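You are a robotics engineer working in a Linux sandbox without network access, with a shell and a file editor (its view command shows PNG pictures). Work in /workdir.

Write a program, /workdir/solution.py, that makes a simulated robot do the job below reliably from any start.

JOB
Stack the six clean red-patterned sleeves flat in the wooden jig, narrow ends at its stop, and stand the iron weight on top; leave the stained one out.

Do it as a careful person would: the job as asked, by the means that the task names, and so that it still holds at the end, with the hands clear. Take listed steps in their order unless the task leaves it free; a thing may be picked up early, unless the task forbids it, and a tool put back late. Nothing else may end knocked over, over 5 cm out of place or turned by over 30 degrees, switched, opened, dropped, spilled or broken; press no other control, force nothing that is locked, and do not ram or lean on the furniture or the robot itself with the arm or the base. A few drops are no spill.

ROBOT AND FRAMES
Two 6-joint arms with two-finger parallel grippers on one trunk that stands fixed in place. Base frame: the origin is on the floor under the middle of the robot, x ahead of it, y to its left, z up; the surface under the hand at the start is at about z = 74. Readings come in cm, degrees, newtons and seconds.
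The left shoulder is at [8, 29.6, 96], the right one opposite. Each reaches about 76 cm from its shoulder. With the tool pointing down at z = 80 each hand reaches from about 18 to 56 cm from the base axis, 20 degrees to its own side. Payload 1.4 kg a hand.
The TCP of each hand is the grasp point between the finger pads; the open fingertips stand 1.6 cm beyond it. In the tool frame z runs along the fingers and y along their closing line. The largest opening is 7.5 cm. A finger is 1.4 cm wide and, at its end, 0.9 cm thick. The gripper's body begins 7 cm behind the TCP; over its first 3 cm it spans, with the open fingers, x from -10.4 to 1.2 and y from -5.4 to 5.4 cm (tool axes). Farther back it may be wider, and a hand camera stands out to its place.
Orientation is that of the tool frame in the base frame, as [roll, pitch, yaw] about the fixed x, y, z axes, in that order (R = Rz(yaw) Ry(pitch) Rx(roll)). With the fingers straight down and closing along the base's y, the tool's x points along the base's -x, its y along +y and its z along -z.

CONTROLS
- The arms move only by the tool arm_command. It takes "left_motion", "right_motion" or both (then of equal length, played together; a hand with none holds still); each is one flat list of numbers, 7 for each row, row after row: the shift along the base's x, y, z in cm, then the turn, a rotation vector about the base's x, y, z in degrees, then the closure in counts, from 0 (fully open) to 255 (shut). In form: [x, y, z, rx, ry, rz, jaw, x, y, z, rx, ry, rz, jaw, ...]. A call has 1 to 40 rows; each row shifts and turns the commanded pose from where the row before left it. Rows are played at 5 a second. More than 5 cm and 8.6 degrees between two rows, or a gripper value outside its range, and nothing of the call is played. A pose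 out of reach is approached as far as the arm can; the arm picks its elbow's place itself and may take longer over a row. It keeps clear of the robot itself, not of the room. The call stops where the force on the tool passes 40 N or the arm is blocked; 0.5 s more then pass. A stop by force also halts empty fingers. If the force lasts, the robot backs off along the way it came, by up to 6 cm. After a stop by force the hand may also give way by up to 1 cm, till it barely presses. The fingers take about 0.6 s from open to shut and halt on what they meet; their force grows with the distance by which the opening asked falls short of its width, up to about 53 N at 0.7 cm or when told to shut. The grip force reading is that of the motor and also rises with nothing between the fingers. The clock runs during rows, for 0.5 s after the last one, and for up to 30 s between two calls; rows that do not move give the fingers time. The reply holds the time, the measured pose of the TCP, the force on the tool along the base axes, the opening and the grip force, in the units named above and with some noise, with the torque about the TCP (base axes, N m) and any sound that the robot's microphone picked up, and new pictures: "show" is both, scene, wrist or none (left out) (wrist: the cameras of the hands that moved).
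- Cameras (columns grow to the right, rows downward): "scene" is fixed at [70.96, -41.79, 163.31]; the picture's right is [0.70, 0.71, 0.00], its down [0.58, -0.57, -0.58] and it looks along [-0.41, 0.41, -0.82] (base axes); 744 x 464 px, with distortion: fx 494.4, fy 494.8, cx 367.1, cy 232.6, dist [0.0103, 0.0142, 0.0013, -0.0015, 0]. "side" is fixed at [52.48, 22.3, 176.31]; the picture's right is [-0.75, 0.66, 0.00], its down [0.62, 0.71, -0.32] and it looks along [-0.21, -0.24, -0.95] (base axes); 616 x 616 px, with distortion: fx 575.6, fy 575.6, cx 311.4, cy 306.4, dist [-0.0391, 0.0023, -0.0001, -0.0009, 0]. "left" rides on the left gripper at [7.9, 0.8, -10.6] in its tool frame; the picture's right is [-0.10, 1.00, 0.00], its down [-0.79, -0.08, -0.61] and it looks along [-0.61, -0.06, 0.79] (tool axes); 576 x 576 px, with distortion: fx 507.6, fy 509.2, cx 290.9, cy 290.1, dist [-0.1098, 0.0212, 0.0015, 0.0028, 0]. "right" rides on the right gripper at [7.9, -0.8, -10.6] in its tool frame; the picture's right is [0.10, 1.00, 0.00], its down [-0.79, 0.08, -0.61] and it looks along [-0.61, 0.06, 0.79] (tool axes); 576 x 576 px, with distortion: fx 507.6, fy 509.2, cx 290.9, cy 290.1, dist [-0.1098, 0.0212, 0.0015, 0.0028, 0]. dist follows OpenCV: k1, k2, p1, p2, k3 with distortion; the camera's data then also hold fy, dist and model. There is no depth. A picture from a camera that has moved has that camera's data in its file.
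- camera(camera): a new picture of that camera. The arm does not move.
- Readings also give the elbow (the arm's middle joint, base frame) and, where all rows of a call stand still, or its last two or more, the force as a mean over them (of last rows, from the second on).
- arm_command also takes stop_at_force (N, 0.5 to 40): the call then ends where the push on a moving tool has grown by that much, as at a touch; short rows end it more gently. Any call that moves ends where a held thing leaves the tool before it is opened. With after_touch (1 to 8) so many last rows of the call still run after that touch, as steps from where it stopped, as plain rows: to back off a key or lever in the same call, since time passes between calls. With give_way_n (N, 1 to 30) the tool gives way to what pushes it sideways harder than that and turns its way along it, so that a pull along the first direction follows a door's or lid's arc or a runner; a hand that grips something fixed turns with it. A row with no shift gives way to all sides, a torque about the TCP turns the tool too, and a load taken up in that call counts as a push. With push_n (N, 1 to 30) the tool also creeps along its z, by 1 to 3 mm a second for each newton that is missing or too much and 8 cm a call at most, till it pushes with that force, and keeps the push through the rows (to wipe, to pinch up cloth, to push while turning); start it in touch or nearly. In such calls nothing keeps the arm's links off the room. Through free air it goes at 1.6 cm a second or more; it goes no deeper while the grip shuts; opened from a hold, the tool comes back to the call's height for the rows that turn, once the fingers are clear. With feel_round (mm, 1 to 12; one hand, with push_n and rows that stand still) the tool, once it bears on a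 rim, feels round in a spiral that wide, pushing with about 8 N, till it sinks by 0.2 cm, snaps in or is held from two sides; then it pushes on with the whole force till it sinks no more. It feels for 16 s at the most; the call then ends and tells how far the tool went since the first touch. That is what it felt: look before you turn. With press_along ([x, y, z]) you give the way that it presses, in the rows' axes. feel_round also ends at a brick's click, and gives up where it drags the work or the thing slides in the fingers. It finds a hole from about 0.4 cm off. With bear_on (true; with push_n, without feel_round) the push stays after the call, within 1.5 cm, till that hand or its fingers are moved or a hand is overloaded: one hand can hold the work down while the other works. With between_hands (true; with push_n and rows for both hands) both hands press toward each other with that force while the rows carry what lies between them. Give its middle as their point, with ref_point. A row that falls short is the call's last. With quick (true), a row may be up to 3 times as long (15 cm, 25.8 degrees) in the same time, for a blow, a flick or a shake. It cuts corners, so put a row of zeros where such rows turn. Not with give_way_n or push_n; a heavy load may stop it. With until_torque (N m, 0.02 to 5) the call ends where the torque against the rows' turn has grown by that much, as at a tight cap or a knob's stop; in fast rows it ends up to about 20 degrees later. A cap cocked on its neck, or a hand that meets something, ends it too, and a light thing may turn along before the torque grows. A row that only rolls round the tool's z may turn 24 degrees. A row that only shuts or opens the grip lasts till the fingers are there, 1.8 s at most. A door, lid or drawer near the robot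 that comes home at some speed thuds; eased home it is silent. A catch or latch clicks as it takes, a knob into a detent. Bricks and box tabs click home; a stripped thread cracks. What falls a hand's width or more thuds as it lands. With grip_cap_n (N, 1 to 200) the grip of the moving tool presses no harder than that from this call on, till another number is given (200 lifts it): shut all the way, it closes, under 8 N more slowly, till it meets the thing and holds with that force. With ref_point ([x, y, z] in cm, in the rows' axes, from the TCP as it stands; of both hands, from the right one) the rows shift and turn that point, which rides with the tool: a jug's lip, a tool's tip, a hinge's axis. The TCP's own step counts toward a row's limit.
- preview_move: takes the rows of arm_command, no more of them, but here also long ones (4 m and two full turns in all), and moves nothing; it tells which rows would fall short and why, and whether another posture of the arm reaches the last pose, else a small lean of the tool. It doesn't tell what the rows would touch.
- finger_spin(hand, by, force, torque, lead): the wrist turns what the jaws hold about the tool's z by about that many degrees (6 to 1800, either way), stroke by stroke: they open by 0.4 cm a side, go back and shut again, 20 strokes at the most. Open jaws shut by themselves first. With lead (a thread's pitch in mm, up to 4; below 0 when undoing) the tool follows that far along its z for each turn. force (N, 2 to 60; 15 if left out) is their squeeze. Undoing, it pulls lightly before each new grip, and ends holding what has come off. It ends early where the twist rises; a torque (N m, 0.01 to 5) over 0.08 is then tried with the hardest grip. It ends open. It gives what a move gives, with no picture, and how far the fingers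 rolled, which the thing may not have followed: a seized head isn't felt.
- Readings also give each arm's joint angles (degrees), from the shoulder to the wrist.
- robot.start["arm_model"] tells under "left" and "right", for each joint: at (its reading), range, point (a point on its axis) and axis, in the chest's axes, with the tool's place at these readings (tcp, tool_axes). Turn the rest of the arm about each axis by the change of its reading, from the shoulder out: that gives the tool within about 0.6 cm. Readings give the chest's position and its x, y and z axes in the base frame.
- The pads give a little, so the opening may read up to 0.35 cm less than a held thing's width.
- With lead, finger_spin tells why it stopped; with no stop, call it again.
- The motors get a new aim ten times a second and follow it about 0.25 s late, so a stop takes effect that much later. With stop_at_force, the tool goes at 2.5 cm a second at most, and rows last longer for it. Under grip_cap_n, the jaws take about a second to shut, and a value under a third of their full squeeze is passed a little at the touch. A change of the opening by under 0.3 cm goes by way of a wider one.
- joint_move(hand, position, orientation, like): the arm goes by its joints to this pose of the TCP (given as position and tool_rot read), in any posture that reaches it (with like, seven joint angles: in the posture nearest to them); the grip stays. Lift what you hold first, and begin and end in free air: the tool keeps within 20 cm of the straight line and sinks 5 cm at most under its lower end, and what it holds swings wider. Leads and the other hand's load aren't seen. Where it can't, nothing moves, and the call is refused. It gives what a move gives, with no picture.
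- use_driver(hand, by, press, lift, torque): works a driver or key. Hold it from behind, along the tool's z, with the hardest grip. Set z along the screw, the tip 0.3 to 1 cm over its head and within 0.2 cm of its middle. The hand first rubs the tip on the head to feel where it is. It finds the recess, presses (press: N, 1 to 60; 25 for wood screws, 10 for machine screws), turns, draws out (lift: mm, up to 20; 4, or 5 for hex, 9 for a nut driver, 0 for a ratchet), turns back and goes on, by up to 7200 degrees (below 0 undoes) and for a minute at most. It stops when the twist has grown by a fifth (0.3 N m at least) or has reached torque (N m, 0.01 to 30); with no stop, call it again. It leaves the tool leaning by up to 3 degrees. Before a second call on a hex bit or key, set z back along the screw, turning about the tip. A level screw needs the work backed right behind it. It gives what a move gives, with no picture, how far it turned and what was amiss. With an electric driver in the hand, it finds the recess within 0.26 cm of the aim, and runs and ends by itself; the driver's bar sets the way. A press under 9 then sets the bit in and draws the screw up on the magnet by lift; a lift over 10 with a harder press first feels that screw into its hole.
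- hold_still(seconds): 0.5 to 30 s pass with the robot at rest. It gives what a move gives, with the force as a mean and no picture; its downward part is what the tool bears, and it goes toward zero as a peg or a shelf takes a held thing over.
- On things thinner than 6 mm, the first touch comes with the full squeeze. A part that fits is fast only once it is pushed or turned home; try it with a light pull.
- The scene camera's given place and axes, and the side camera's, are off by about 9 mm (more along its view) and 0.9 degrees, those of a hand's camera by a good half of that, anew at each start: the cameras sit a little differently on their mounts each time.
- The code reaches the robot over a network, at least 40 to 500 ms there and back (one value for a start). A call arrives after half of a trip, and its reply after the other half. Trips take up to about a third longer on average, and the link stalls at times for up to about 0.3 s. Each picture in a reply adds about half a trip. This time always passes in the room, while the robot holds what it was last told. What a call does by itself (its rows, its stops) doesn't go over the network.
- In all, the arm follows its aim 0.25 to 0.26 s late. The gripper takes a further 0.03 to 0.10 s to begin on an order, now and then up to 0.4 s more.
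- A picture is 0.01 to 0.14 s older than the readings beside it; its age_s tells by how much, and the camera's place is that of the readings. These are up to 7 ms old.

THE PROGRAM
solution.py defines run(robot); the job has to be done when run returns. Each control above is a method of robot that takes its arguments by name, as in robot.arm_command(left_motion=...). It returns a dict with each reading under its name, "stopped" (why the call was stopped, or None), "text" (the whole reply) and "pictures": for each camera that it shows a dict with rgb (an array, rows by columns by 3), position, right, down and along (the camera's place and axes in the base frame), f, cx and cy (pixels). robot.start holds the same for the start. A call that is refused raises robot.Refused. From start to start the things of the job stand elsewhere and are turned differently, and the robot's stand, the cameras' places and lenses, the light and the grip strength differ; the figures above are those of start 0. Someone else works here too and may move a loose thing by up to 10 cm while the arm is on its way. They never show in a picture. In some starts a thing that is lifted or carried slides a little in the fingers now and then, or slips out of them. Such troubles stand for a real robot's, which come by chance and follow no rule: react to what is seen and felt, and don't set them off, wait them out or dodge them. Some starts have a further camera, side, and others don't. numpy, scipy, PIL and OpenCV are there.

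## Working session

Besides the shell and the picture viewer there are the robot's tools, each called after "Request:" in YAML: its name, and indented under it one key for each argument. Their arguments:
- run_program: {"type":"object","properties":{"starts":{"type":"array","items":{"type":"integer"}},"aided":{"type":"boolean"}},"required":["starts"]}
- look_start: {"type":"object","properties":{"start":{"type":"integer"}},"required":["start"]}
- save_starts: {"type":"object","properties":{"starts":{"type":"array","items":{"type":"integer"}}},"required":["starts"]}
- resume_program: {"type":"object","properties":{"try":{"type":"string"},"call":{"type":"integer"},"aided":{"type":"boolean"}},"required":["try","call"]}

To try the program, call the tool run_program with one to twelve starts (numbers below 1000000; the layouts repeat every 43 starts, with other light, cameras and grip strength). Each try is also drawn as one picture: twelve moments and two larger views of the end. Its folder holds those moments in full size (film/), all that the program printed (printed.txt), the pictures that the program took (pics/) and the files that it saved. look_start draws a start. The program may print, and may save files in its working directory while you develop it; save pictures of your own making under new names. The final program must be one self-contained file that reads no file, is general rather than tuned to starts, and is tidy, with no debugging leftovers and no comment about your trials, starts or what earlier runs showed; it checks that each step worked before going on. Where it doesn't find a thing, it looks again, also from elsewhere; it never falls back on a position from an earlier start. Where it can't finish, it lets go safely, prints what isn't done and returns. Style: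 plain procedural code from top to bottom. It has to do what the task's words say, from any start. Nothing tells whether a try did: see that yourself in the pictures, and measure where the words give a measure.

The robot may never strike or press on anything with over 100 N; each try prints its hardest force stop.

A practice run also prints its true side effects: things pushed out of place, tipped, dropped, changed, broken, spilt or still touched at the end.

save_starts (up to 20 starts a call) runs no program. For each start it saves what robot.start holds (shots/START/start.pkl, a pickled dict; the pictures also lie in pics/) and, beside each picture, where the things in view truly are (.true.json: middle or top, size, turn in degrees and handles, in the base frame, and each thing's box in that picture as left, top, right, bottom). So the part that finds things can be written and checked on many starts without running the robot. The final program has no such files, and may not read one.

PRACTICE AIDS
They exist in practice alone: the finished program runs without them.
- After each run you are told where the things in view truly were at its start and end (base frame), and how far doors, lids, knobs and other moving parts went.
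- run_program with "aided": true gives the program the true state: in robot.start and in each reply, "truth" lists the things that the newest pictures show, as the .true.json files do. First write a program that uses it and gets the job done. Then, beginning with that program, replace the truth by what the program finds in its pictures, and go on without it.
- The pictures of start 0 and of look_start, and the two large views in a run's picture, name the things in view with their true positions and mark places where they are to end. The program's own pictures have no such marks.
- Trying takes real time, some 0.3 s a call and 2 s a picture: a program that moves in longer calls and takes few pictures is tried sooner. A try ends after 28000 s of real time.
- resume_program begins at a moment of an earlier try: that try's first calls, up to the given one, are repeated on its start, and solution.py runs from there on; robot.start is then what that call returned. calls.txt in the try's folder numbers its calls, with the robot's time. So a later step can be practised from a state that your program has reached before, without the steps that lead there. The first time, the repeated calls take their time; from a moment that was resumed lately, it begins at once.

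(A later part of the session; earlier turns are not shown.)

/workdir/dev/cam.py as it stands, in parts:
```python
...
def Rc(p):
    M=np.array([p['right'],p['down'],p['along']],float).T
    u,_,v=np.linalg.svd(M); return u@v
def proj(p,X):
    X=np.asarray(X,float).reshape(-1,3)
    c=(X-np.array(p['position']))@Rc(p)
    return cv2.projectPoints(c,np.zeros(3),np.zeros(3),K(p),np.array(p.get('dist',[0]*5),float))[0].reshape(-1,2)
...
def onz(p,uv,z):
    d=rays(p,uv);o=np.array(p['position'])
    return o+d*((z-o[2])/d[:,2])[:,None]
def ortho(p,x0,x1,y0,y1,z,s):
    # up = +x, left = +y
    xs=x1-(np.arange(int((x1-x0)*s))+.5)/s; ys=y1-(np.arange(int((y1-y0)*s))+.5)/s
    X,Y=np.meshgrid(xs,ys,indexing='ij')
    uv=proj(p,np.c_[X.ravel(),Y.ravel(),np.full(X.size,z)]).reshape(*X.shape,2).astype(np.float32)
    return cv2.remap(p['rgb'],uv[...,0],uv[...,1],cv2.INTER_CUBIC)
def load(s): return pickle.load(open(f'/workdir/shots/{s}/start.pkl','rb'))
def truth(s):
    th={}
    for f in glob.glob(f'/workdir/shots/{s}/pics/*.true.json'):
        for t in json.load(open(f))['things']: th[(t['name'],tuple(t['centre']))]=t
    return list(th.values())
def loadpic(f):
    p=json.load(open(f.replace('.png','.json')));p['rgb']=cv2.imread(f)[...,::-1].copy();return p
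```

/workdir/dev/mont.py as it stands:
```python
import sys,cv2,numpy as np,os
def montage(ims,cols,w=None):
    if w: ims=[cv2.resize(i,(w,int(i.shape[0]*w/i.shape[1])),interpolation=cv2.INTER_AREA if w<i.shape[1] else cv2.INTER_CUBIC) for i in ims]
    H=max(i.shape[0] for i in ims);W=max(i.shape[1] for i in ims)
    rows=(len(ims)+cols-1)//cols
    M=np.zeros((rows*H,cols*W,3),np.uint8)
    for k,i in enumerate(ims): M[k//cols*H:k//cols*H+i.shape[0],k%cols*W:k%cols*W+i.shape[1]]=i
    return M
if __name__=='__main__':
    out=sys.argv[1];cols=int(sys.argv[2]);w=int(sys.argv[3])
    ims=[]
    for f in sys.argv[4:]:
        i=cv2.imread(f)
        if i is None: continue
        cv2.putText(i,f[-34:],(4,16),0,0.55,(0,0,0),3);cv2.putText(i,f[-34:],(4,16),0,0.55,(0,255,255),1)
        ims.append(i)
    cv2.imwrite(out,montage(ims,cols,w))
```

View /workdir/dev/m1.png

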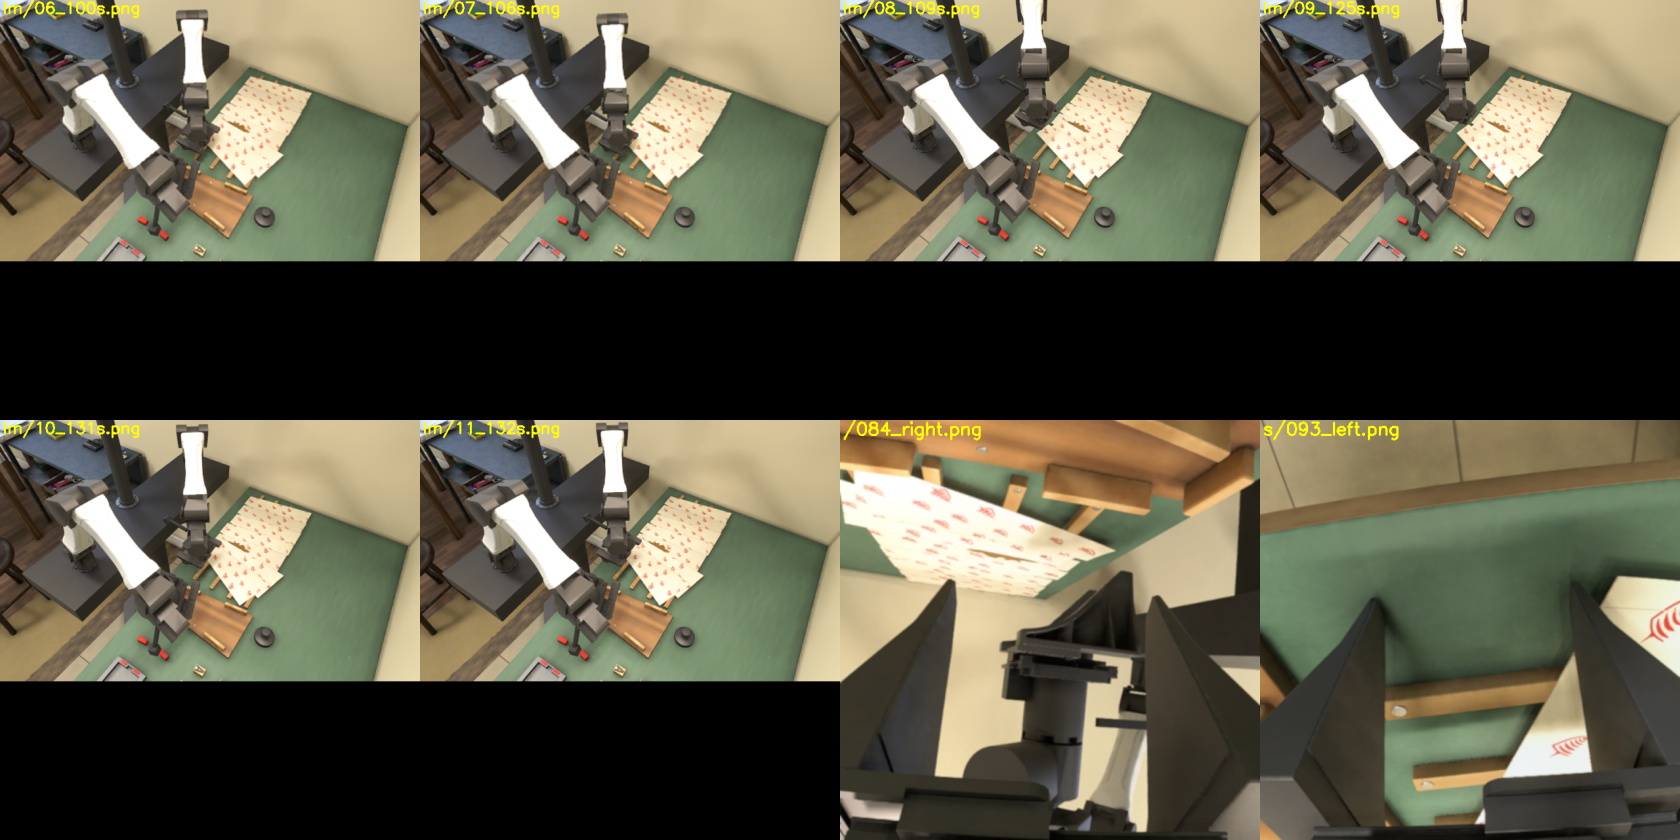

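```bash
cd /workdir/dev; cat > ba.py <<'E'
from cam import *
from scipy.optimize import least_squares
from scipy.spatial.transform import Rotation as Rot
from scipy.ndimage import map_coordinates,gaussian_filter1d
np.set_printoptions(precision=2,suppress=True,linewidth=160)
def cam(p,x):
    R=Rot.from_rotvec(x[:3],degrees=True).as_matrix()@Rc(p)
    return dict(p,position=np.array(p['position'])+x[3:6],right=R[:,0],down=R[:,1],along=R[:,2])
def measure(F,uv,nrm,w):
    t=np.arange(-w,w+.01,.5)
    P=uv[:,None]+t[None,:,None]*nrm[:,None]
    pr=map_coordinates(F,[P[...,1],P[...,0]],order=1,mode='nearest')
    g=gaussian_filter1d(pr,1.5,axis=1,order=1)
    k=np.clip(g.argmax(1),1,len(t)-2);i=np.arange(len(k))
    a,b,c=g[i,k-1],g[i,k],g[i,k+1]
    return t[k]+.5*np.clip((a-c)/(2*(a-2*b+c)-1e-9),-1,1),b
E
cat > t2.py <<'E'
from ba import *
P=[loadpic(f'../runs/007_start1/pics/0{n}_left.png') for n in (20,22,25,27)]
S=sorted([t for t in truth(1) if 'corners' in t],key=lambda t:t['centre'][1])
fr=[]
for t in S:
    c=np.array(t['corners'])[:,:2];n=(c[0]+c[1])/2;d=(c[2]+c[3])/2-n;fr.append([*n,np.arctan2(d[1],d[0])])
fr=np.array(fr)
def model(d,fr):
    a,b,h1,h2=d;out=[];A=[]
    for i,(x,y,th) in enumerate(fr):
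        R=np.array([[np.cos(th),-np.sin(th)],[np.sin(th),np.cos(th)]])
        C=np.array([(a,-h1),(a,h1),(b,h2),(b,-h2)])@R.T+[x,y]
        segs=[(0,1,.08,.92,8,0),(1,2,.01,.05 if i<6 else .98,3 if i<6 else 30,0),(2,3,.05,.95,12,0),(3,0,.02 if i==0 else .95,.99,30 if i==0 else 3,0)]
        if i<6: segs.append((1,2,.2,.95,20,1))
        for u,v,s0,s1,n,kind in segs:
            if (u,v)==(2,3): s0,s1=(.03,.35) if 0<i<6 else ((.45,.95) if i==0 else (.03,.5))
            if (u,v)==(2,3) and 0<i<6: continue
            s=np.linspace(s0,s1,n)[:,None];q=C[u]*(1-s)+C[v]*s;e=C[v]-C[u];e/=np.linalg.norm(e)
            out.append(np.c_[q,np.full(n,75.04),np.tile([e[1],-e[0],0],(n,1)),np.full(n,kind)])
    return np.vstack(out)
init={0:[(16,22),],}
x=np.r_[-.3,27.2,3.2,6.7,np.zeros(24),np.zeros(21)]
def M(x): return model(x[:4],fr+x[28:].reshape(7,3)*[1,1,np.pi/180])
Fs=[(p['rgb'][...,0].astype(float)/255)**2.2 for p in P]
# coarse
for k,p in enumerate(P):
    m=M(x);m=m[m[:,6]==0];best=None;F=cv2.GaussianBlur(Fs[k],(0,0),2)
    for rx in (-3,-1.5,0,1.5,3):
     for ry in (-3,-1.5,0,1.5,3):
      for rz in (-3,-1.5,0,1.5,3):
        c=cam(p,np.array([rx,ry,rz,0,0,0]));a=proj(c,m[:,:3]+.2*m[:,3:6]);b=proj(c,m[:,:3]-.2*m[:,3:6])
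        for du in range(-21,22,3):
          for dv in range(-21,22,3):
            A=(a+[du,dv]).astype(int);B=(b+[du,dv]).astype(int);ok=(A>0).all(1)&(A<575).all(1)&(B>0).all(1)&(B<575).all(1)
            s=(F[A[ok,1],A[ok,0]]-F[B[ok,1],B[ok,0]]).sum()
            if best is None or s>best[0]: best=(s,rx,ry,rz,du,dv)
    c=cam(p,np.array([*best[1:4],0,0,0]));tg=proj(c,m[:,:3])+best[4:]
    ok=(tg>0).all(1)&(tg<575).all(1)
    x[4+6*k:10+6*k]=least_squares(lambda y:np.r_[(proj(cam(p,y),m[ok,:3])-tg[ok]).ravel(),y],np.zeros(6)).x
for w in (10,6,4,3,3):
    m=M(x);obs=[]
    for k,p in enumerate(P):
        c=cam(p,x[4+6*k:10+6*k]);uv=proj(c,m[:,:3]);n=proj(c,m[:,:3]+.01*m[:,3:6])-uv;n/=np.linalg.norm(n,axis=1)[:,None]
        t,g=measure(Fs[k],uv,n,w)
        G=p['rgb'][...,0].astype(np.float32);ridge=cv2.GaussianBlur(G,(0,0),2.5)-cv2.GaussianBlur(G,(0,0),.8)
        tt=np.arange(-w,w+.01,.25);Q=uv[:,None]+tt[None,:,None]*n[:,None];pr=map_coordinates(ridge,[Q[...,1],Q[...,0]],order=3,mode='nearest')
        line=m[:,6]==1
        t[line]=tt[pr.argmax(1)][line]
        ok=(uv>8).all(1)&(uv<568).all(1)&np.where(line,(pr.max(1)>2)&(w<5),g>.015)
        obs.append((ok,uv+t[:,None]*n,n))
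    def res(x):
        m=M(x);r=[x[28:]/np.tile([.04,.04,.15],7),x[4:28]/5]
        for k,p in enumerate(P):
            ok,q,n=obs[k];r.append(((proj(cam(p,x[4+6*k:10+6*k]),m[ok,:3])-q[ok])*n[ok]).sum(1))
        return np.concatenate(r)
    s=least_squares(res,x,loss='soft_l1',f_scale=.5);x=s.x;print(w,x[:4],np.median(abs(s.fun)))
print(x[4:28].reshape(4,6))
from mont import montage
ims=[]
for k,p in enumerate(P):
    im=p['rgb'][...,::-1].copy()
    for q in proj(cam(p,x[4+6*k:10+6*k]),M(x)[:,:3]):
        if abs(q).max()<999: cv2.circle(im,tuple(q.round().astype(int)),1,(255,0,0),-1)
    ims.append(im)
cv2.imwrite('a.png',montage(ims[2:],2))
E
time python3 t2.py
```

```text
10 [-0.94 26.78  3.13  7.21] 0.08926720489047883
6 [-0.7  27.36  3.13  7.38] 0.08782530883615297
4 [-1.11 26.61  3.13  7.15] 0.23619737990869838
3 [-0.76 26.84  3.14  7.12] 0.23563086226525268
3 [-0.65 26.92  3.14  7.12] 0.2381099362666519
[[ 2.06  0.91 -1.05  0.51 -0.5   0.34]
 [ 2.05 -0.05 -0.85  0.38  0.12 -0.06]
 [ 1.85 -0.44 -0.98  0.39  0.34 -0.13]
 [ 2.51 -4.18 -0.58 -0.92  0.23 -0.6 ]]
real	0m15.507s
user	0m20.327s
sys	0m0.176s
```

View /workdir/dev/a.png

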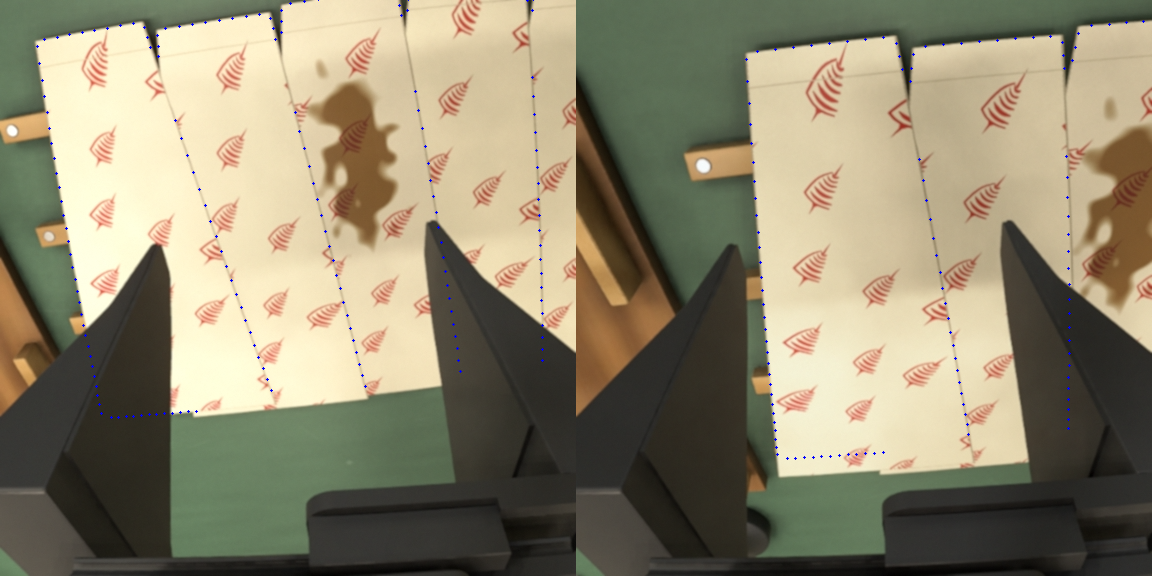

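```bash
cd /workdir/dev; python3 - <<'E'
s=open('t2.py').read()
s=s.replace("if (u,v)==(2,3) and 0<i<6: continue","if (u,v)==(2,3): s0,s1,kind=(.05,.4,2) if i else (.5,.95,2)\n            if (u,v)==(2,3) and i in (3,6): continue")
s=s.replace("m=m[m[:,6]==0]","m=m[m[:,6]!=1]").replace("x=np.r_[-.3,27.2,3.2,6.7","x=np.r_[-.4,27.4,3.15,7.1")
s=s.replace("        line=m[:,6]==1\n","        line=m[:,6]==1\n        if w>5:\n            t2,g2=measure((p['rgb'][...,0].astype(float)-p['rgb'][...,1]).clip(-12,5),uv,n,35);t[m[:,6]==2]=t2[m[:,6]==2];g[m[:,6]==2]=(g2[m[:,6]==2]>1.2)\n")
s=s.replace("for w in (10,6,4,3,3)","for w in (10,8,6,4,3,3)").replace("(pr.max(1)>2)&(w<5)","(pr.max(1)>2)&(w<7)")
open('t2.py','w').write(s)
E
python3 t2.py; python3 - <<'E'
import cv2
from mont import montage
ims=[]
for n in ('002','007','012'):
    i=cv2.resize(cv2.imread(f'../runs/007_start1/pics/{n}_right.png'),None,fx=1,fy=1)
    ims.append(i)
cv2.imwrite('b.png',montage(ims,3))
E
```

```text
10 [-0.69 27.18  3.14  7.05] 0.12521584572125305
8 [-0.93 26.82  3.14  7.04] 0.09287109446411249
6 [-1.11 26.54  3.14  6.98] 0.1533095458726679
4 [-1.09 26.45  3.14  6.96] 0.12146983428649616
3 [-1.04 26.45  3.14  6.95] 0.12692520093091753
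3 [-0.97 26.51  3.14  6.95] 0.10361392636997024
[[ 1.72  0.98 -1.29  0.24 -0.3   0.31]
 [ 2.26 -0.05 -1.16  0.12  0.   -0.01]
 [ 2.43 -0.38 -1.27  0.14  0.01 -0.14]
 [ 2.71 -0.75 -0.9   0.09  0.15 -0.31]]
```

View /workdir/dev/b.png

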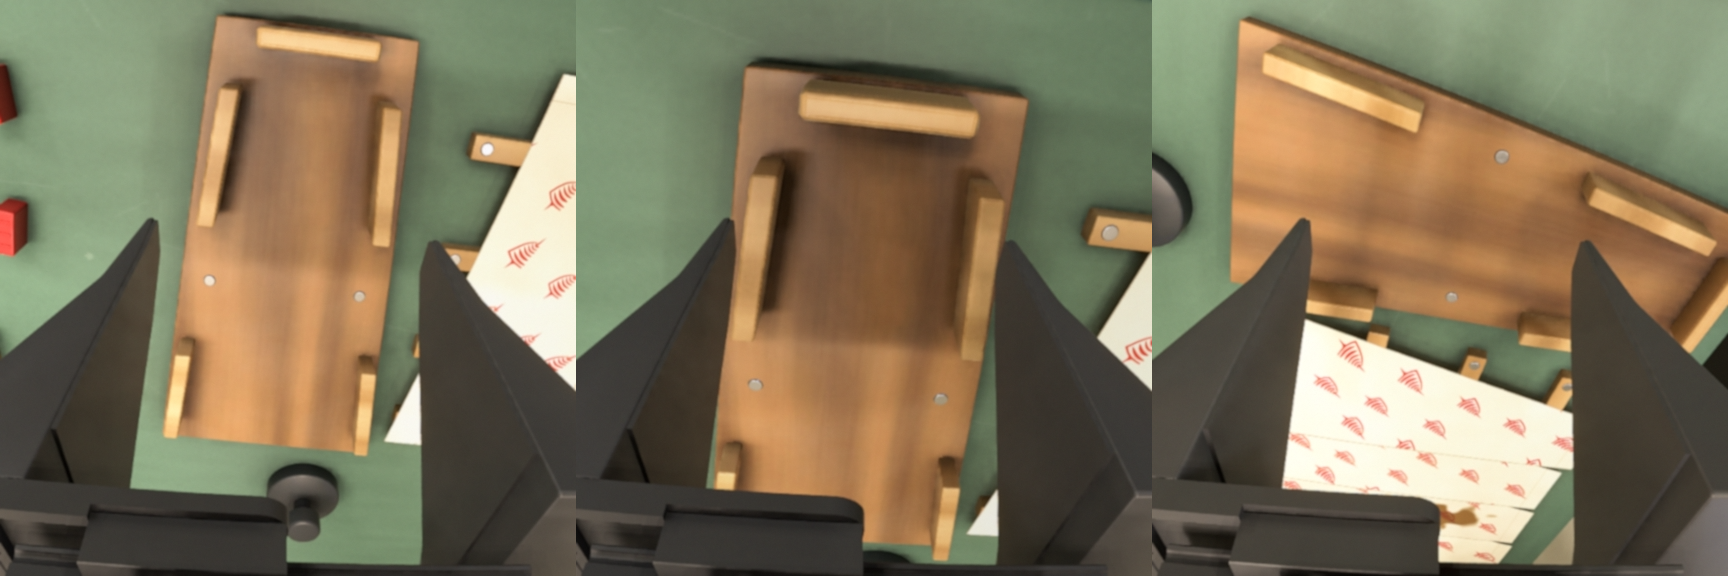

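```bash
cd /workdir/dev; cat > t3.py <<'E'
from ba import *
P={n:loadpic(f'../runs/007_start1/pics/{n}_right.png') for n in ('002','007','012')}
names='bx0 bx1 b0 b1 st sh H f0 k ft n0 n1 g0 g1 sx sy zb'.split()
d0=[-1.2,28.5,5,8,.8,3,2,3.5,.14,.8,2.5,10.5,19,26,15,5,75.]
def pts(d,o):
    D=dict(zip(names,d));globals().update(D);Q={}
    for s,c in ((-1,'L'),(1,'R')):
        Q['b0'+c]=(bx0,s*b0,zb);Q['b1'+c]=(bx1,s*b1,zb);Q['so'+c]=(-st,s*sh,zb+H);Q['si'+c]=(0,s*sh,zb+H);Q['sc'+c]=(sx,s*sy,zb+.05)
        Q['bb0'+c]=(bx0,s*b0,74);Q['bb1'+c]=(bx1,s*b1,74)
        for nm,x in (('n0',n0),('n1',n1),('g0',g0),('g1',g1)):
            Q[nm+'i'+c]=(x,s*(f0+k*x),zb+H);Q[nm+'o'+c]=(x-ft*k,s*(f0+k*x+ft),zb+H)
    R=Rot.from_euler('z',o[2],degrees=True).as_matrix()
    Q={k_:R@v+[o[0],o[1],0] for k_,v in Q.items()}
    R=Rot.from_euler('z',-.6,degrees=True).as_matrix()
    Q['a0']=R@[-13.75,-3.15,0]+[43.4,-3.2,75.04];Q['a2']=R@[13.75,-7,0]+[43.4,-3.2,75.04]
    return Q
obs={'002':dict(b0L=(217,17),b0R=(418,42),soL=(257,29),soR=(381,40),siL=(257,47),siR=(380,60),n0oL=(222,88),n0iL=(239,89),n1iL=(214,226),n1oL=(198,224),n0iR=(383,108),n0oR=(400,110),n1oR=(390,246),n1iR=(372,245),scL=(209.5,280.5),scR=(359.3,296),g0oL=(176,354),g0iL=(189,355),g1iL=(177,437),g1oL=(164,436),g0iR=(362,371),g0oR=(376,371),g1oR=(367,455),g1iR=(353,454),a0=(563,74),a2=(385,441)),
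'007':dict(b0L=(171,68),b0R=(452,100),soL=(224,92),soR=(402,110),siL=(224,121),siR=(400,138),n0oL=(176,177),n0iL=(203,179),n1iL=(177,340),n1oL=(156,339),n0iR=(399,195),n0oR=(427,198),n1oR=(406,361),n1iR=(385,360),scL=(179,384),scR=(364.5,399),a2=(392,533),g1oR=(372,560),g1iR=(357,559)),
'012':dict(b1L=(89,22),bb1L=(93,17),b1R=(79,278),g1oL=(112,58),g1iL=(110,71),g0iL=(264,132),g0oL=(270,117),n1oL=(436,190),n1iL=(431,203),n0iL=(559,254),n0oL=(563,242),scL=(349.5,156.7),scR=(299.6,297))}
N=len(names)
def res(x):
    Q=pts(x[:N],x[N:N+3]);r=[]
    for i,n in enumerate(obs):
        y=x[N+3+6*i:N+9+6*i];c=cam(P[n],y)
        for key,uv in obs[n].items(): r+=list(proj(c,Q[key])[0]-uv)
        r+=list(y[:3]/3)+list(y[3:]/.7)
    return np.array(r)
s=least_squares(res,np.r_[d0,29.5,-19.5,0,np.zeros(18)],loss='soft_l1')
print({n:round(float(v),3) for n,v in zip(names,s.x)},s.x[N:N+3],s.x[N+3:].reshape(3,6),np.median(abs(s.fun)),abs(s.fun).max())
E
python3 t3.py
```

```text
{'bx0': -1.119, 'bx1': 28.385, 'b0': 5.199, 'b1': 8.008, 'st': 0.905, 'sh': 2.97, 'H': 2.103, 'f0': 3.374, 'k': 0.121, 'ft': 0.882, 'n0': 2.165, 'n1': 9.66, 'g0': 18.617, 'g1': 26.234, 'sx': 14.105, 'sy': 4.853, 'zb': 75.112} [ 30.39 -19.65   0.1 ] [[-0.65 -2.29  0.83  0.79 -0.18 -0.42]
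 [-0.73 -2.29  0.61  0.63 -0.12 -0.54]
 [-0.73 -2.63 -0.02  0.15 -0.07  0.56]] 0.6229277914327866 6.30871037114548
```

```bash
cd /workdir/dev; python3 - <<'E'
from cam import *
np.set_printoptions(precision=2,suppress=True)
p=load(11)['pictures']['scene']
f=lambda q:(np.array(q)+.5)/3.6-.5+[170,120]
a=onz(p,f([(288,625),(333,536),(913,571),(872,785)]),75.04);print(a,np.linalg.norm(a-np.roll(a,1,0),axis=1))
a=onz(p,f([(264,790),(447,799),(662,816),(846,826)]),75.0);print(a)
b=onz(p,f([(188,884),(369,932),(594,1001),(789,1055)]),77.0);print(b)
b=onz(p,f([(264,748),(447,758),(662,778),(848,790)]),77.0);print(b)
print(onz(p,f([(107,936),(837,1140),(893,812)]),75.0))
from mont import montage
ims=[]
for s,c in ((11,'scene'),(8,'scene'),(2,'side'),(5,'side')):
    t=sorted([t for t in truth(s) if 'corners' in t],key=lambda t:t['centre'][1])[0]['centre']
    ims.append(ortho(load(s)['pictures'][c],t[0]-17,t[0]+17,t[1]-27,t[1]+12,75,11)[...,::-1])
cv2.imwrite('a.png',montage(ims,4))
E
```

```text
[[ 28.84  -7.48  75.04]
 [ 28.83  -1.23  75.04]
 [ 56.34   1.59  75.04]
 [ 56.23 -12.04  75.04]] [27.76  6.25 27.65 13.63]
[[ 31.29 -17.12  75.  ]
 [ 38.94 -16.15  75.  ]
 [ 47.93 -15.35  75.  ]
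 [ 55.47 -14.43  75.  ]]
[[ 31.01 -23.94  77.  ]
 [ 38.62 -24.83  77.  ]
 [ 47.74 -26.27  77.  ]
 [ 55.17 -27.2   77.  ]]
[[ 31.36 -16.6   77.  ]
 [ 38.96 -15.7   77.  ]
 [ 47.9  -15.09  77.  ]
 [ 55.45 -14.29  77.  ]]
[[ 27.97 -25.44  75.  ]
 [ 57.24 -28.96  75.  ]
 [ 57.28 -13.31  75.  ]]
```

View /workdir/dev/a.png

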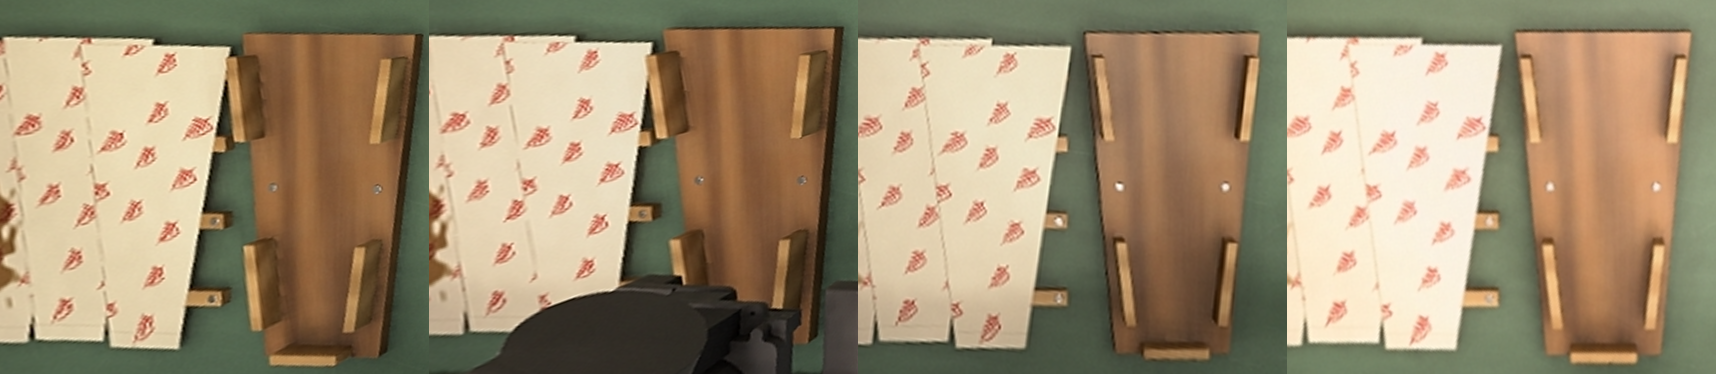

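```bash
cd /workdir
cd dev; cat > t4.py <<'E'
from cam import *
from mont import montage
ims=[]
for s in (0,4,10,13):
  for h in ('left','right'):
    p=load(s)['pictures'][h]
    for c in ((170,265),(435,245)) if h=='left' else ((150,245),(425,265)):
        ims.append(cv2.resize(p['rgb'][c[1]-55:c[1]+55,c[0]-55:c[0]+55,::-1],None,fx=2,fy=2,interpolation=cv2.INTER_CUBIC))
cv2.imwrite('a.png',montage(ims,8))
E
python3 t4.py
```

```text
(no output)
```

View /workdir/dev/a.png

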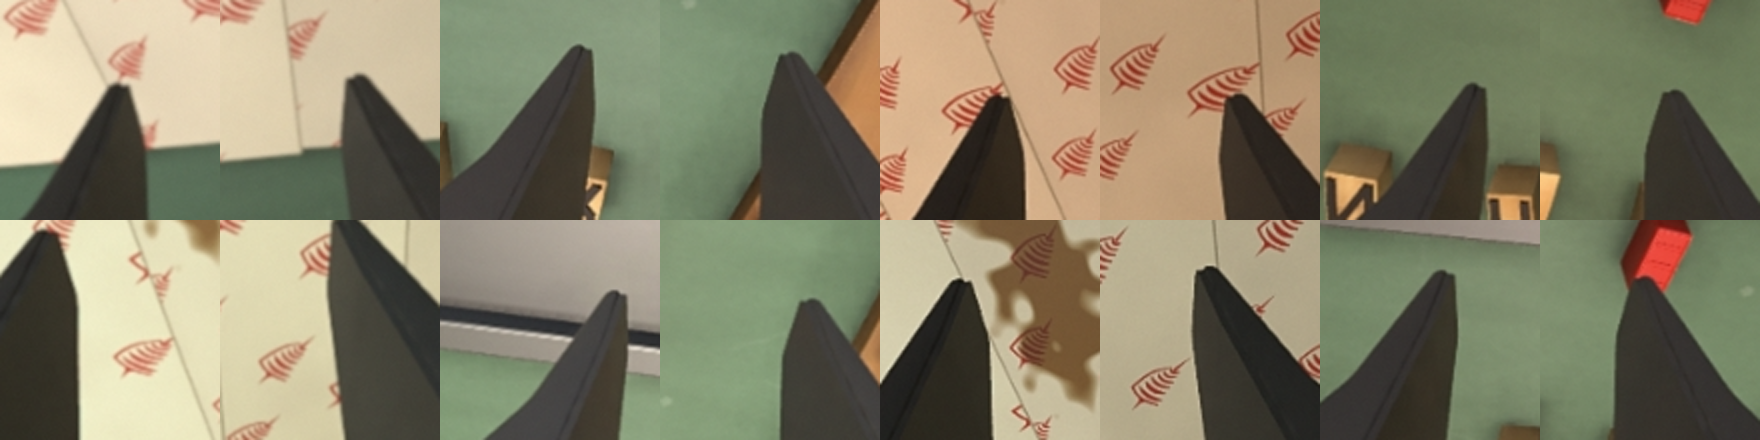

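```bash
cd /workdir/dev; cat > t4.py <<'E'
from cam import *
from scipy.spatial.transform import Rotation as Rot
np.set_printoptions(precision=2,suppress=True,linewidth=170)
out={-1:[],1:[]};ap=[]
for s in range(30):
    st=load(s);p=st['pictures']['left'];R=Rot.from_euler('xyz',st['left_tool_rot'],degrees=True).as_matrix();T=np.array(st['left_position'])
    ys=np.arange(-7,7,.02);zs=np.arange(-2.5,4,.02)
    Y,Z=np.meshgrid(ys,zs);uv=proj(p,np.c_[0*Y.ravel(),Y.ravel(),Z.ravel()]@R.T+T).reshape(*Y.shape,2).astype(np.float32)
    V=cv2.remap(p['rgb'],uv[...,0],uv[...,1],cv2.INTER_LINEAR).max(2).astype(float)
    row=[]
    for sd in (-1,1):
        k=(Y*sd>2)&(Y*sd<6);bg=np.percentile(V[k&(Z>0)],70);fg=np.percentile(V[k&(Z<0)],10)
        m=((V<(bg+fg)/2)&k).astype(np.uint8);n,l,stt,_=cv2.connectedComponentsWithStats(m);m=l==1+stt[1:,4].argmax()
        top=np.nonzero(m.any(1))[0].max();yc=Y[top-5][m[top-5]].mean()
        if bg<150 or m[top-5].sum()>25 or m[top-50].sum()>70: continue
        w=[(Y[top-j][m[top-j]].min()-yc,Y[top-j][m[top-j]].max()-yc) for j in (5,25,50,75,100)]
        out[sd].append(w);row+=[yc,zs[top]]
    if len(row)==4: ap.append(row+[st['left_finger_gap']])
for sd in out: print(sd,len(out[sd]),np.median(out[sd],0).T,np.std(out[sd],0).T)
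ap=np.array(ap);print(len(ap),ap.mean(0),ap.std(0),(ap[:,2]-ap[:,0]).mean(),(ap[:,2]-ap[:,0]).std())
print(load(3)['text'][:10],[ (np.array(load(s)['pictures'][h]['position'])-load(s)[h+'_position'])@Rot.from_euler('xyz',load(s)[h+'_tool_rot'],degrees=True).as_matrix() for s in (0,1,2,3) for h in ('left','right')])
print([ (load(s)['pictures']['left']['f'],load(s)['pictures']['left']['rgb'].shape[:2]) for s in range(0,30,3)])
E
python3 t4.py
```

```text
-1 24 [[-0.15 -0.22 -0.31 -0.39 -0.49]
 [ 0.15  0.33  0.51  0.68  0.83]] [[0.02 0.03 0.03 0.03 0.41]
 [0.02 0.07 0.06 0.07 0.5 ]]
1 24 [[-0.14 -0.27 -0.41 -0.53 -0.64]
 [ 0.14  0.21  0.3   0.39  0.48]] [[0.02 0.02 0.03 0.05 0.55]
 [0.02 0.02 0.01 0.43 0.44]]
24 [-4.26  2.46  4.35  2.48  7.5 ] [0.61 0.54 0.41 0.51 0.01] 8.610277777777595 0.4837918482871801
t: 0.0
lef [array([  7.95,   0.76, -10.64]), array([  8.03,  -0.74, -10.68]), array([  7.98,   0.72, -10.67]), array([  8.  ,  -0.65, -10.67]), array([  7.98,   0.76, -10.67]), array([  8.01,  -0.66, -10.67]), array([  7.94,   0.8 , -10.67]), array([  8.01,  -0.91, -10.62])]
[(507.6, (576, 576)), (507.6, (576, 576)), (507.6, (576, 576)), (507.6, (576, 576)), (507.6, (576, 576)), (507.6, (576, 576)), (507.6, (576, 576)), (507.6, (576, 576)), (507.6, (576, 576)), (507.6, (576, 576))]
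```

```bash
cd /workdir/dev; cat > core.py <<'E'
import itertools
import cv2
import numpy as np
from scipy.ndimage import gaussian_filter1d, map_coordinates
from scipy.optimize import least_squares
from scipy.spatial.transform import Rotation
np.set_printoptions(precision=2,suppress=True,linewidth=170)
DOWN = np.diag([-1.0, 1.0, -1.0])
LENGTH, NARROW, WIDE = 27.5, 3.15, 6.95

def turn(x=0.0, y=0.0, z=0.0):
    return Rotation.from_euler("xyz", [x, y, z], degrees=True).as_matrix()

def camera_axes(pic):
    return np.array([pic["right"], pic["down"], pic["along"]], float).T

def project(pic, points):
    c = (np.asarray(points, float) - pic["position"]) @ camera_axes(pic)
    depth = np.maximum(c[..., 2], 0.5)
    x, y = np.clip(c[..., 0] / depth, -1.5, 1.5), np.clip(c[..., 1] / depth, -1.5, 1.5)
    k1, k2, p1, p2, k3 = pic.get("dist", np.zeros(5))
    r = x * x + y * y
    gain = 1 + r * (k1 + r * (k2 + r * k3))
    u = x * gain + 2 * p1 * x * y + p2 * (r + 2 * x * x)
    v = y * gain + 2 * p2 * x * y + p1 * (r + 2 * y * y)
    return np.stack([pic["cx"] + pic["f"] * u, pic["cy"] + pic.get("fy", pic["f"]) * v], -1)

def sample(image, uv):
    return map_coordinates(image, [uv[..., 1], uv[..., 0]], order=1, mode="nearest")

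def in_view(pic, uv, margin=4):
    h, w = pic["rgb"].shape[:2]
    return (uv[..., 0] > margin) & (uv[..., 0] < w - margin) & (uv[..., 1] > margin) & (uv[..., 1] < h - margin)

def edge(a, b, inward, n):
    """n points on the line a-b, each with the direction toward the thing's inside."""
    s = ((np.arange(n) + 0.5) / n)[:, None]
    return np.c_[np.array(a) * (1 - s) + np.array(b) * s, np.tile(inward, (n, 1))]

def pixels(pic, model, place, axes):
    points = model[:, :3] @ axes.T + place
    along = model[:, 3:6] @ axes.T
    uv = project(pic, points)
    return uv, project(pic, points + 0.02 * along) - uv

def unit(v):
    return v / np.maximum(np.linalg.norm(v, axis=-1, keepdims=True), 1e-9)

def line(a, b, n):
    s = ((np.arange(n) + 0.5) / n)[:, None]
    a, b = np.array(a, float), np.array(b, float)
    return np.c_[a * (1 - s) + b * s, np.tile(unit(b - a), (n, 1))]

def normals(pic, model, place, axes):
    """Pixels of the model's points and the picture normals on the inner side (left of the line, seen from above)."""
    uv, t = pixels(pic, model, place, axes)
    t = unit(t)
    return uv, np.c_[t[:, 1], -t[:, 0]]

def finger_model(gap):
    parts = []
    for s in (-1, 1):
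        y = gap / 2
        chain = [(-0.55, y + 0.06, 1.36), (0.6, y + 0.06, 1.5), (0.6, y + 0.37, 1.5), (0.6, y + 0.68, -0.35)]
        chain = [(a, s * b, c) for a, b, c in chain][::s]
        parts += [line(a, b, n) for a, b, n in zip(chain, chain[1:], (8, 5, 8))]
    return np.vstack(parts)

def profile(image, uv, normal, reach):
    t = np.arange(-reach, reach + 0.1, 0.5)
    return t, sample(image, uv[:, None] + t[None, :, None] * normal[:, None])

def peak(t, evidence):
    k = np.clip(evidence.argmax(1), 1, len(t) - 2)
    a, b, c = (evidence[np.arange(len(k)), k + j] for j in (-1, 0, 1))
    return t[k] + 0.5 * np.clip((a - c) / (2 * (a - 2 * b + c) - 1e-9), -1, 1), b

def find_mount(pic, tcp, axes, gap):
    """Shift of the hand camera on its mount (tool axes), from where the fingertips show."""
    value = np.log(cv2.GaussianBlur(pic["rgb"].astype(np.float32), (0, 0), 0.8).max(2) + 10)
    model = finger_model(gap)
    uv, n = normals(pic, model, tcp, axes)
    shifts = np.array(list(itertools.product(range(-56, 57, 2), repeat=2)), float)
    for half in np.split(np.arange(len(model)), 2):
        at = uv[half] + shifts[:, None]
        inner, outer = sample(value, at + 2.5 * n[half]), sample(value, at - 2.5 * n[half])
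        score = np.clip(outer - inner, -0.5, 0.5).mean(1) - 0.5 * inner.std(1)
        uv[half] += shifts[score.argmax()]
    seen = lambda m: project(pic, (model[:, :3] - m) @ axes.T + tcp)
    mount = least_squares(lambda m: (seen(m) - uv).ravel(), np.zeros(3)).x
    for reach in (5, 3):
        uv = seen(mount)
        t, values = profile(np.exp(value), uv, n, reach)
        offset, _ = peak(t, -gaussian_filter1d(values, 1.5, axis=1, order=1))
        fit = least_squares(lambda m: ((seen(m) - uv) * n).sum(1) - offset, mount, loss="soft_l1", f_scale=0.5)
        mount = fit.x
    return mount, np.mean(np.abs(fit.fun) < 1.5)

def sleeve_model():
    w = lambda x: NARROW + (WIDE - NARROW) * x / LENGTH
    return np.vstack([line((0, NARROW, 0), (0, -NARROW, 0), 16),
                      line((0, -NARROW, 0), (3, -w(3), 0), 8), line((3, w(3), 0), (0, NARROW, 0), 8),
                      line((3, -w(3), 0), (LENGTH, -WIDE, 0), 28), line((LENGTH, WIDE, 0), (3, w(3), 0), 28),
                      line((LENGTH, -WIDE, 0), (LENGTH, WIDE, 0), 14)])
SLEEVE = sleeve_model()

def paper_maps(pic):
    rgb = pic["rgb"].astype(np.float32)
    light = np.log(rgb[..., 1] + rgb[..., 2] + 20)
    red = np.log(rgb[..., 0] + 10)
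    return light, red

def paper_evidence(maps, uv, normal, reach, blur=1.5):
    light, red = maps
    t, a = profile(light, uv, normal, reach + 4)
    _, b = profile(red, uv, normal, reach + 4)
    step = np.minimum(gaussian_filter1d(a, blur, axis=1, order=1), 4 * gaussian_filter1d(b, blur, axis=1, order=1)) * blur / 0.1
    ridge = (gaussian_filter1d(b, 6, axis=1) - gaussian_filter1d(b, blur, axis=1)) / 0.04
    leaf = np.abs(gaussian_filter1d(a - b, 6, axis=1) - gaussian_filter1d(a - b, blur, axis=1)) / 0.04
    flat = np.abs(gaussian_filter1d(a, 4, axis=1, order=1)) / 0.006
    seam = 0.7 * np.tanh(np.maximum(ridge - leaf - flat, 0))
    return t[8:-8], np.maximum(np.tanh(np.maximum(step, 0)), seam)[:, 8:-8]

def pose_of(guess, x):
    place, axes = guess
    return place + x[:3], Rotation.from_rotvec(x[3:], degrees=True).as_matrix() @ axes

def refine(pic, model, evidence, guess, x, sigma, reaches=(8, 5, 3, 2)):
    for reach in reaches:
        uv, n = normals(pic, model, *pose_of(guess, x))
        t, e = evidence(uv, n, reach)
        offset, strength = peak(t, e * (1 - 0.3 * (t / reach) ** 2))
        ok = in_view(pic, uv) & (strength > 0.25)
        def residual(x):
            place, axes = pose_of(guess, x)
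            moved = project(pic, model[ok, :3] @ axes.T + place) - uv[ok]
            return np.r_[(moved * n[ok]).sum(1) - offset[ok], 0.7 * x / sigma]
        fit = least_squares(residual, x, loss="cauchy", f_scale=0.25 * reach + 0.2, max_nfev=12)
        x = fit.x
    good = np.zeros(len(model), bool)
    good[ok] = np.abs(fit.fun[:-6]) < 1.5
    return x, good

def search(pic, model, evidence, guess, x, grids, reach, weight=1.0):
    """The best of a grid of pose changes, scored on evidence sampled along the current normals."""
    uv, n = normals(pic, model, *pose_of(guess, x))
    t, e = evidence(uv, n, reach)
    e = e * (in_view(pic, uv) * weight)[:, None]
    tries = np.array(list(itertools.product(*grids)), float) + x
    axes = Rotation.from_rotvec(tries[:, 3:], degrees=True).as_matrix() @ guess[1]
    points = np.einsum("kij,nj->kni", axes, model[:, :3]) + (guess[0] + tries[:, :3])[:, None]
    offset = ((project(pic, points) - uv) * n).sum(-1)
    k = np.round((offset - t[0]) * 2).astype(int)
    score = (e[np.arange(len(model)), np.clip(k, 0, len(t) - 1)] * ((k >= 0) & (k < len(t)))).sum(1)
    return tries[score.argmax()]

def span(half, step):
    k = int(round(half / step))
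    return np.arange(-k, k + 1) * step

def locate_sleeve(pic, guess, far=True):
    maps = paper_maps(pic)
    evidence = lambda uv, n, reach: paper_evidence(maps, uv, n, reach)
    def soft(width):
        def f(uv, n, reach):
            t, e = evidence(uv, n, reach)
            from scipy.ndimage import maximum_filter1d
            return t, gaussian_filter1d(maximum_filter1d(e, 2 * width + 1, axis=1), width, axis=1)
        return f
    x = np.zeros(6)
    near = SLEEVE[:, 0] < 9
    r = 2.6 if far else 1.0
    x = search(pic, SLEEVE[near], soft(5), guess, x, [span(r, .2), span(r, .2), span(.8, .8), [0], [0], span(6, 3)], 100)
    x = search(pic, SLEEVE[near], soft(3), guess, x, [span(.6, .1), span(.4, .1), span(.8, .4), [0], [0], span(3, 1.5)], 30)
    view = unit(guess[0] + x[:3] - pic["position"])
    x = search(pic, SLEEVE, soft(3), guess, x, [span(.1, .1), span(.1, .1), [0], span(6, 2), span(6, 1), span(3, .75)], 50)
    x, good = refine(pic, SLEEVE, evidence, guess, x, np.array([2, 2, 1, 3, 3, 5.0]))
    return pose_of(guess, x), good
E
cat > t5.py <<'E'
from core import *
from cam import load,loadpic,truth
from mont import montage
import time
M={'left':[],'right':[]}
for s in range(30):
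    st=load(s)
    for h in M:
        m,q=find_mount(st['pictures'][h],np.array(st[h+'_position']),turn(*st[h+'_tool_rot']),st[h+'_finger_gap']);M[h].append([*m,q])
for h in M: a=np.array(M[h]);print(h,a.mean(0),a.std(0),a[:,3].min(),abs(a[:,:3]).max(0))
print(M['left'][1],M['left'][0])
ims=[]
for f,g in [('003_start0/pics/024',(24.65,-3)),('003_start0/pics/026',(24.65,-3)),('003_start0/pics/028',(24.65,-3)),('007_start1/pics/025',(29.65,-3)),('007_start1/pics/027',(29.65,-3)),('007_start1/pics/030',(29.65,-3)),('007_start1/pics/022',(29.65,18)),('008_start1/pics/046',(29.65,-3))]:
    p=loadpic(f'../runs/{f}_left.png');t=time.time()
    p['position']=np.array(p['position'])+DOWN@np.array(M['left'][int(f[9])][:3])
    (pl,ax),good=locate_sleeve(p,(np.array([*g,75.05]),np.eye(3)))
    print(f,pl,Rotation.from_matrix(ax).as_euler('xyz',degrees=True),good[:32].mean(),good.mean(),time.time()-t)
    im=p['rgb'][...,::-1].copy()
    for q,k in zip(project(p,SLEEVE[:,:3]@ax.T+pl),good): cv2.circle(im,tuple(q.round().astype(int)),2,(255,0,0) if k else (255,255,0),-1)
    ims.append(im)
cv2.imwrite('a.png',montage(ims,4,400))
E
python3 t5.py
```

```text
left [-0.16 -0.12 -1.26  0.59] [1.8  0.89 2.45 0.08] 0.3333333333333333 [4.4  1.58 7.33]
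right [ 0.77 -0.51 -0.96  0.62] [2.08 0.85 2.48 0.09] 0.4523809523809524 [5.43 1.69 7.3 ]
[np.float64(1.8027262386382334), np.float64(-0.12660921368053196), np.float64(-5.655434337492123), np.float64(0.5714285714285714)] [np.float64(0.3921196672403809), np.float64(0.9556611771776732), np.float64(-2.593246371493796), np.float64(0.5714285714285714)]
003_start0/pics/024 [23.89 -2.95 76.05] [7.54 0.05 1.41] 0.34375 0.3137254901960784 1.4929957389831543
003_start0/pics/026 [24.94  0.16 75.45] [ 1.51 -0.25  0.05] 0.75 0.7254901960784313 0.6233923435211182
003_start0/pics/028 [26.04 -0.3  74.12] [ 4.23 -6.    0.26] 0.8125 0.6666666666666666 0.562687873840332
007_start1/pics/025 [26.89 -1.78 77.49] [ 7.48 -2.73 -7.45] 0.5625 0.30392156862745096 0.9735608100891113
007_start1/pics/027 [26.92 -5.32 77.17] [-7.9   7.79 -1.43] 0.75 0.5686274509803921 0.43056702613830566
007_start1/pics/030 [29.33 -3.59 74.27] [-3.41  1.85 -0.03] 0.75 0.5882352941176471 0.4134848117828369
007_start1/pics/022 [28.07 17.73 74.94] [14.52 -4.32 -1.03] 0.46875 0.4803921568627451 0.43161940574645996
008_start1/pics/046 [30.42 -1.85 73.37] [1.32 2.88 2.85] 0.5 0.5784313725490197 0.754164457321167
```

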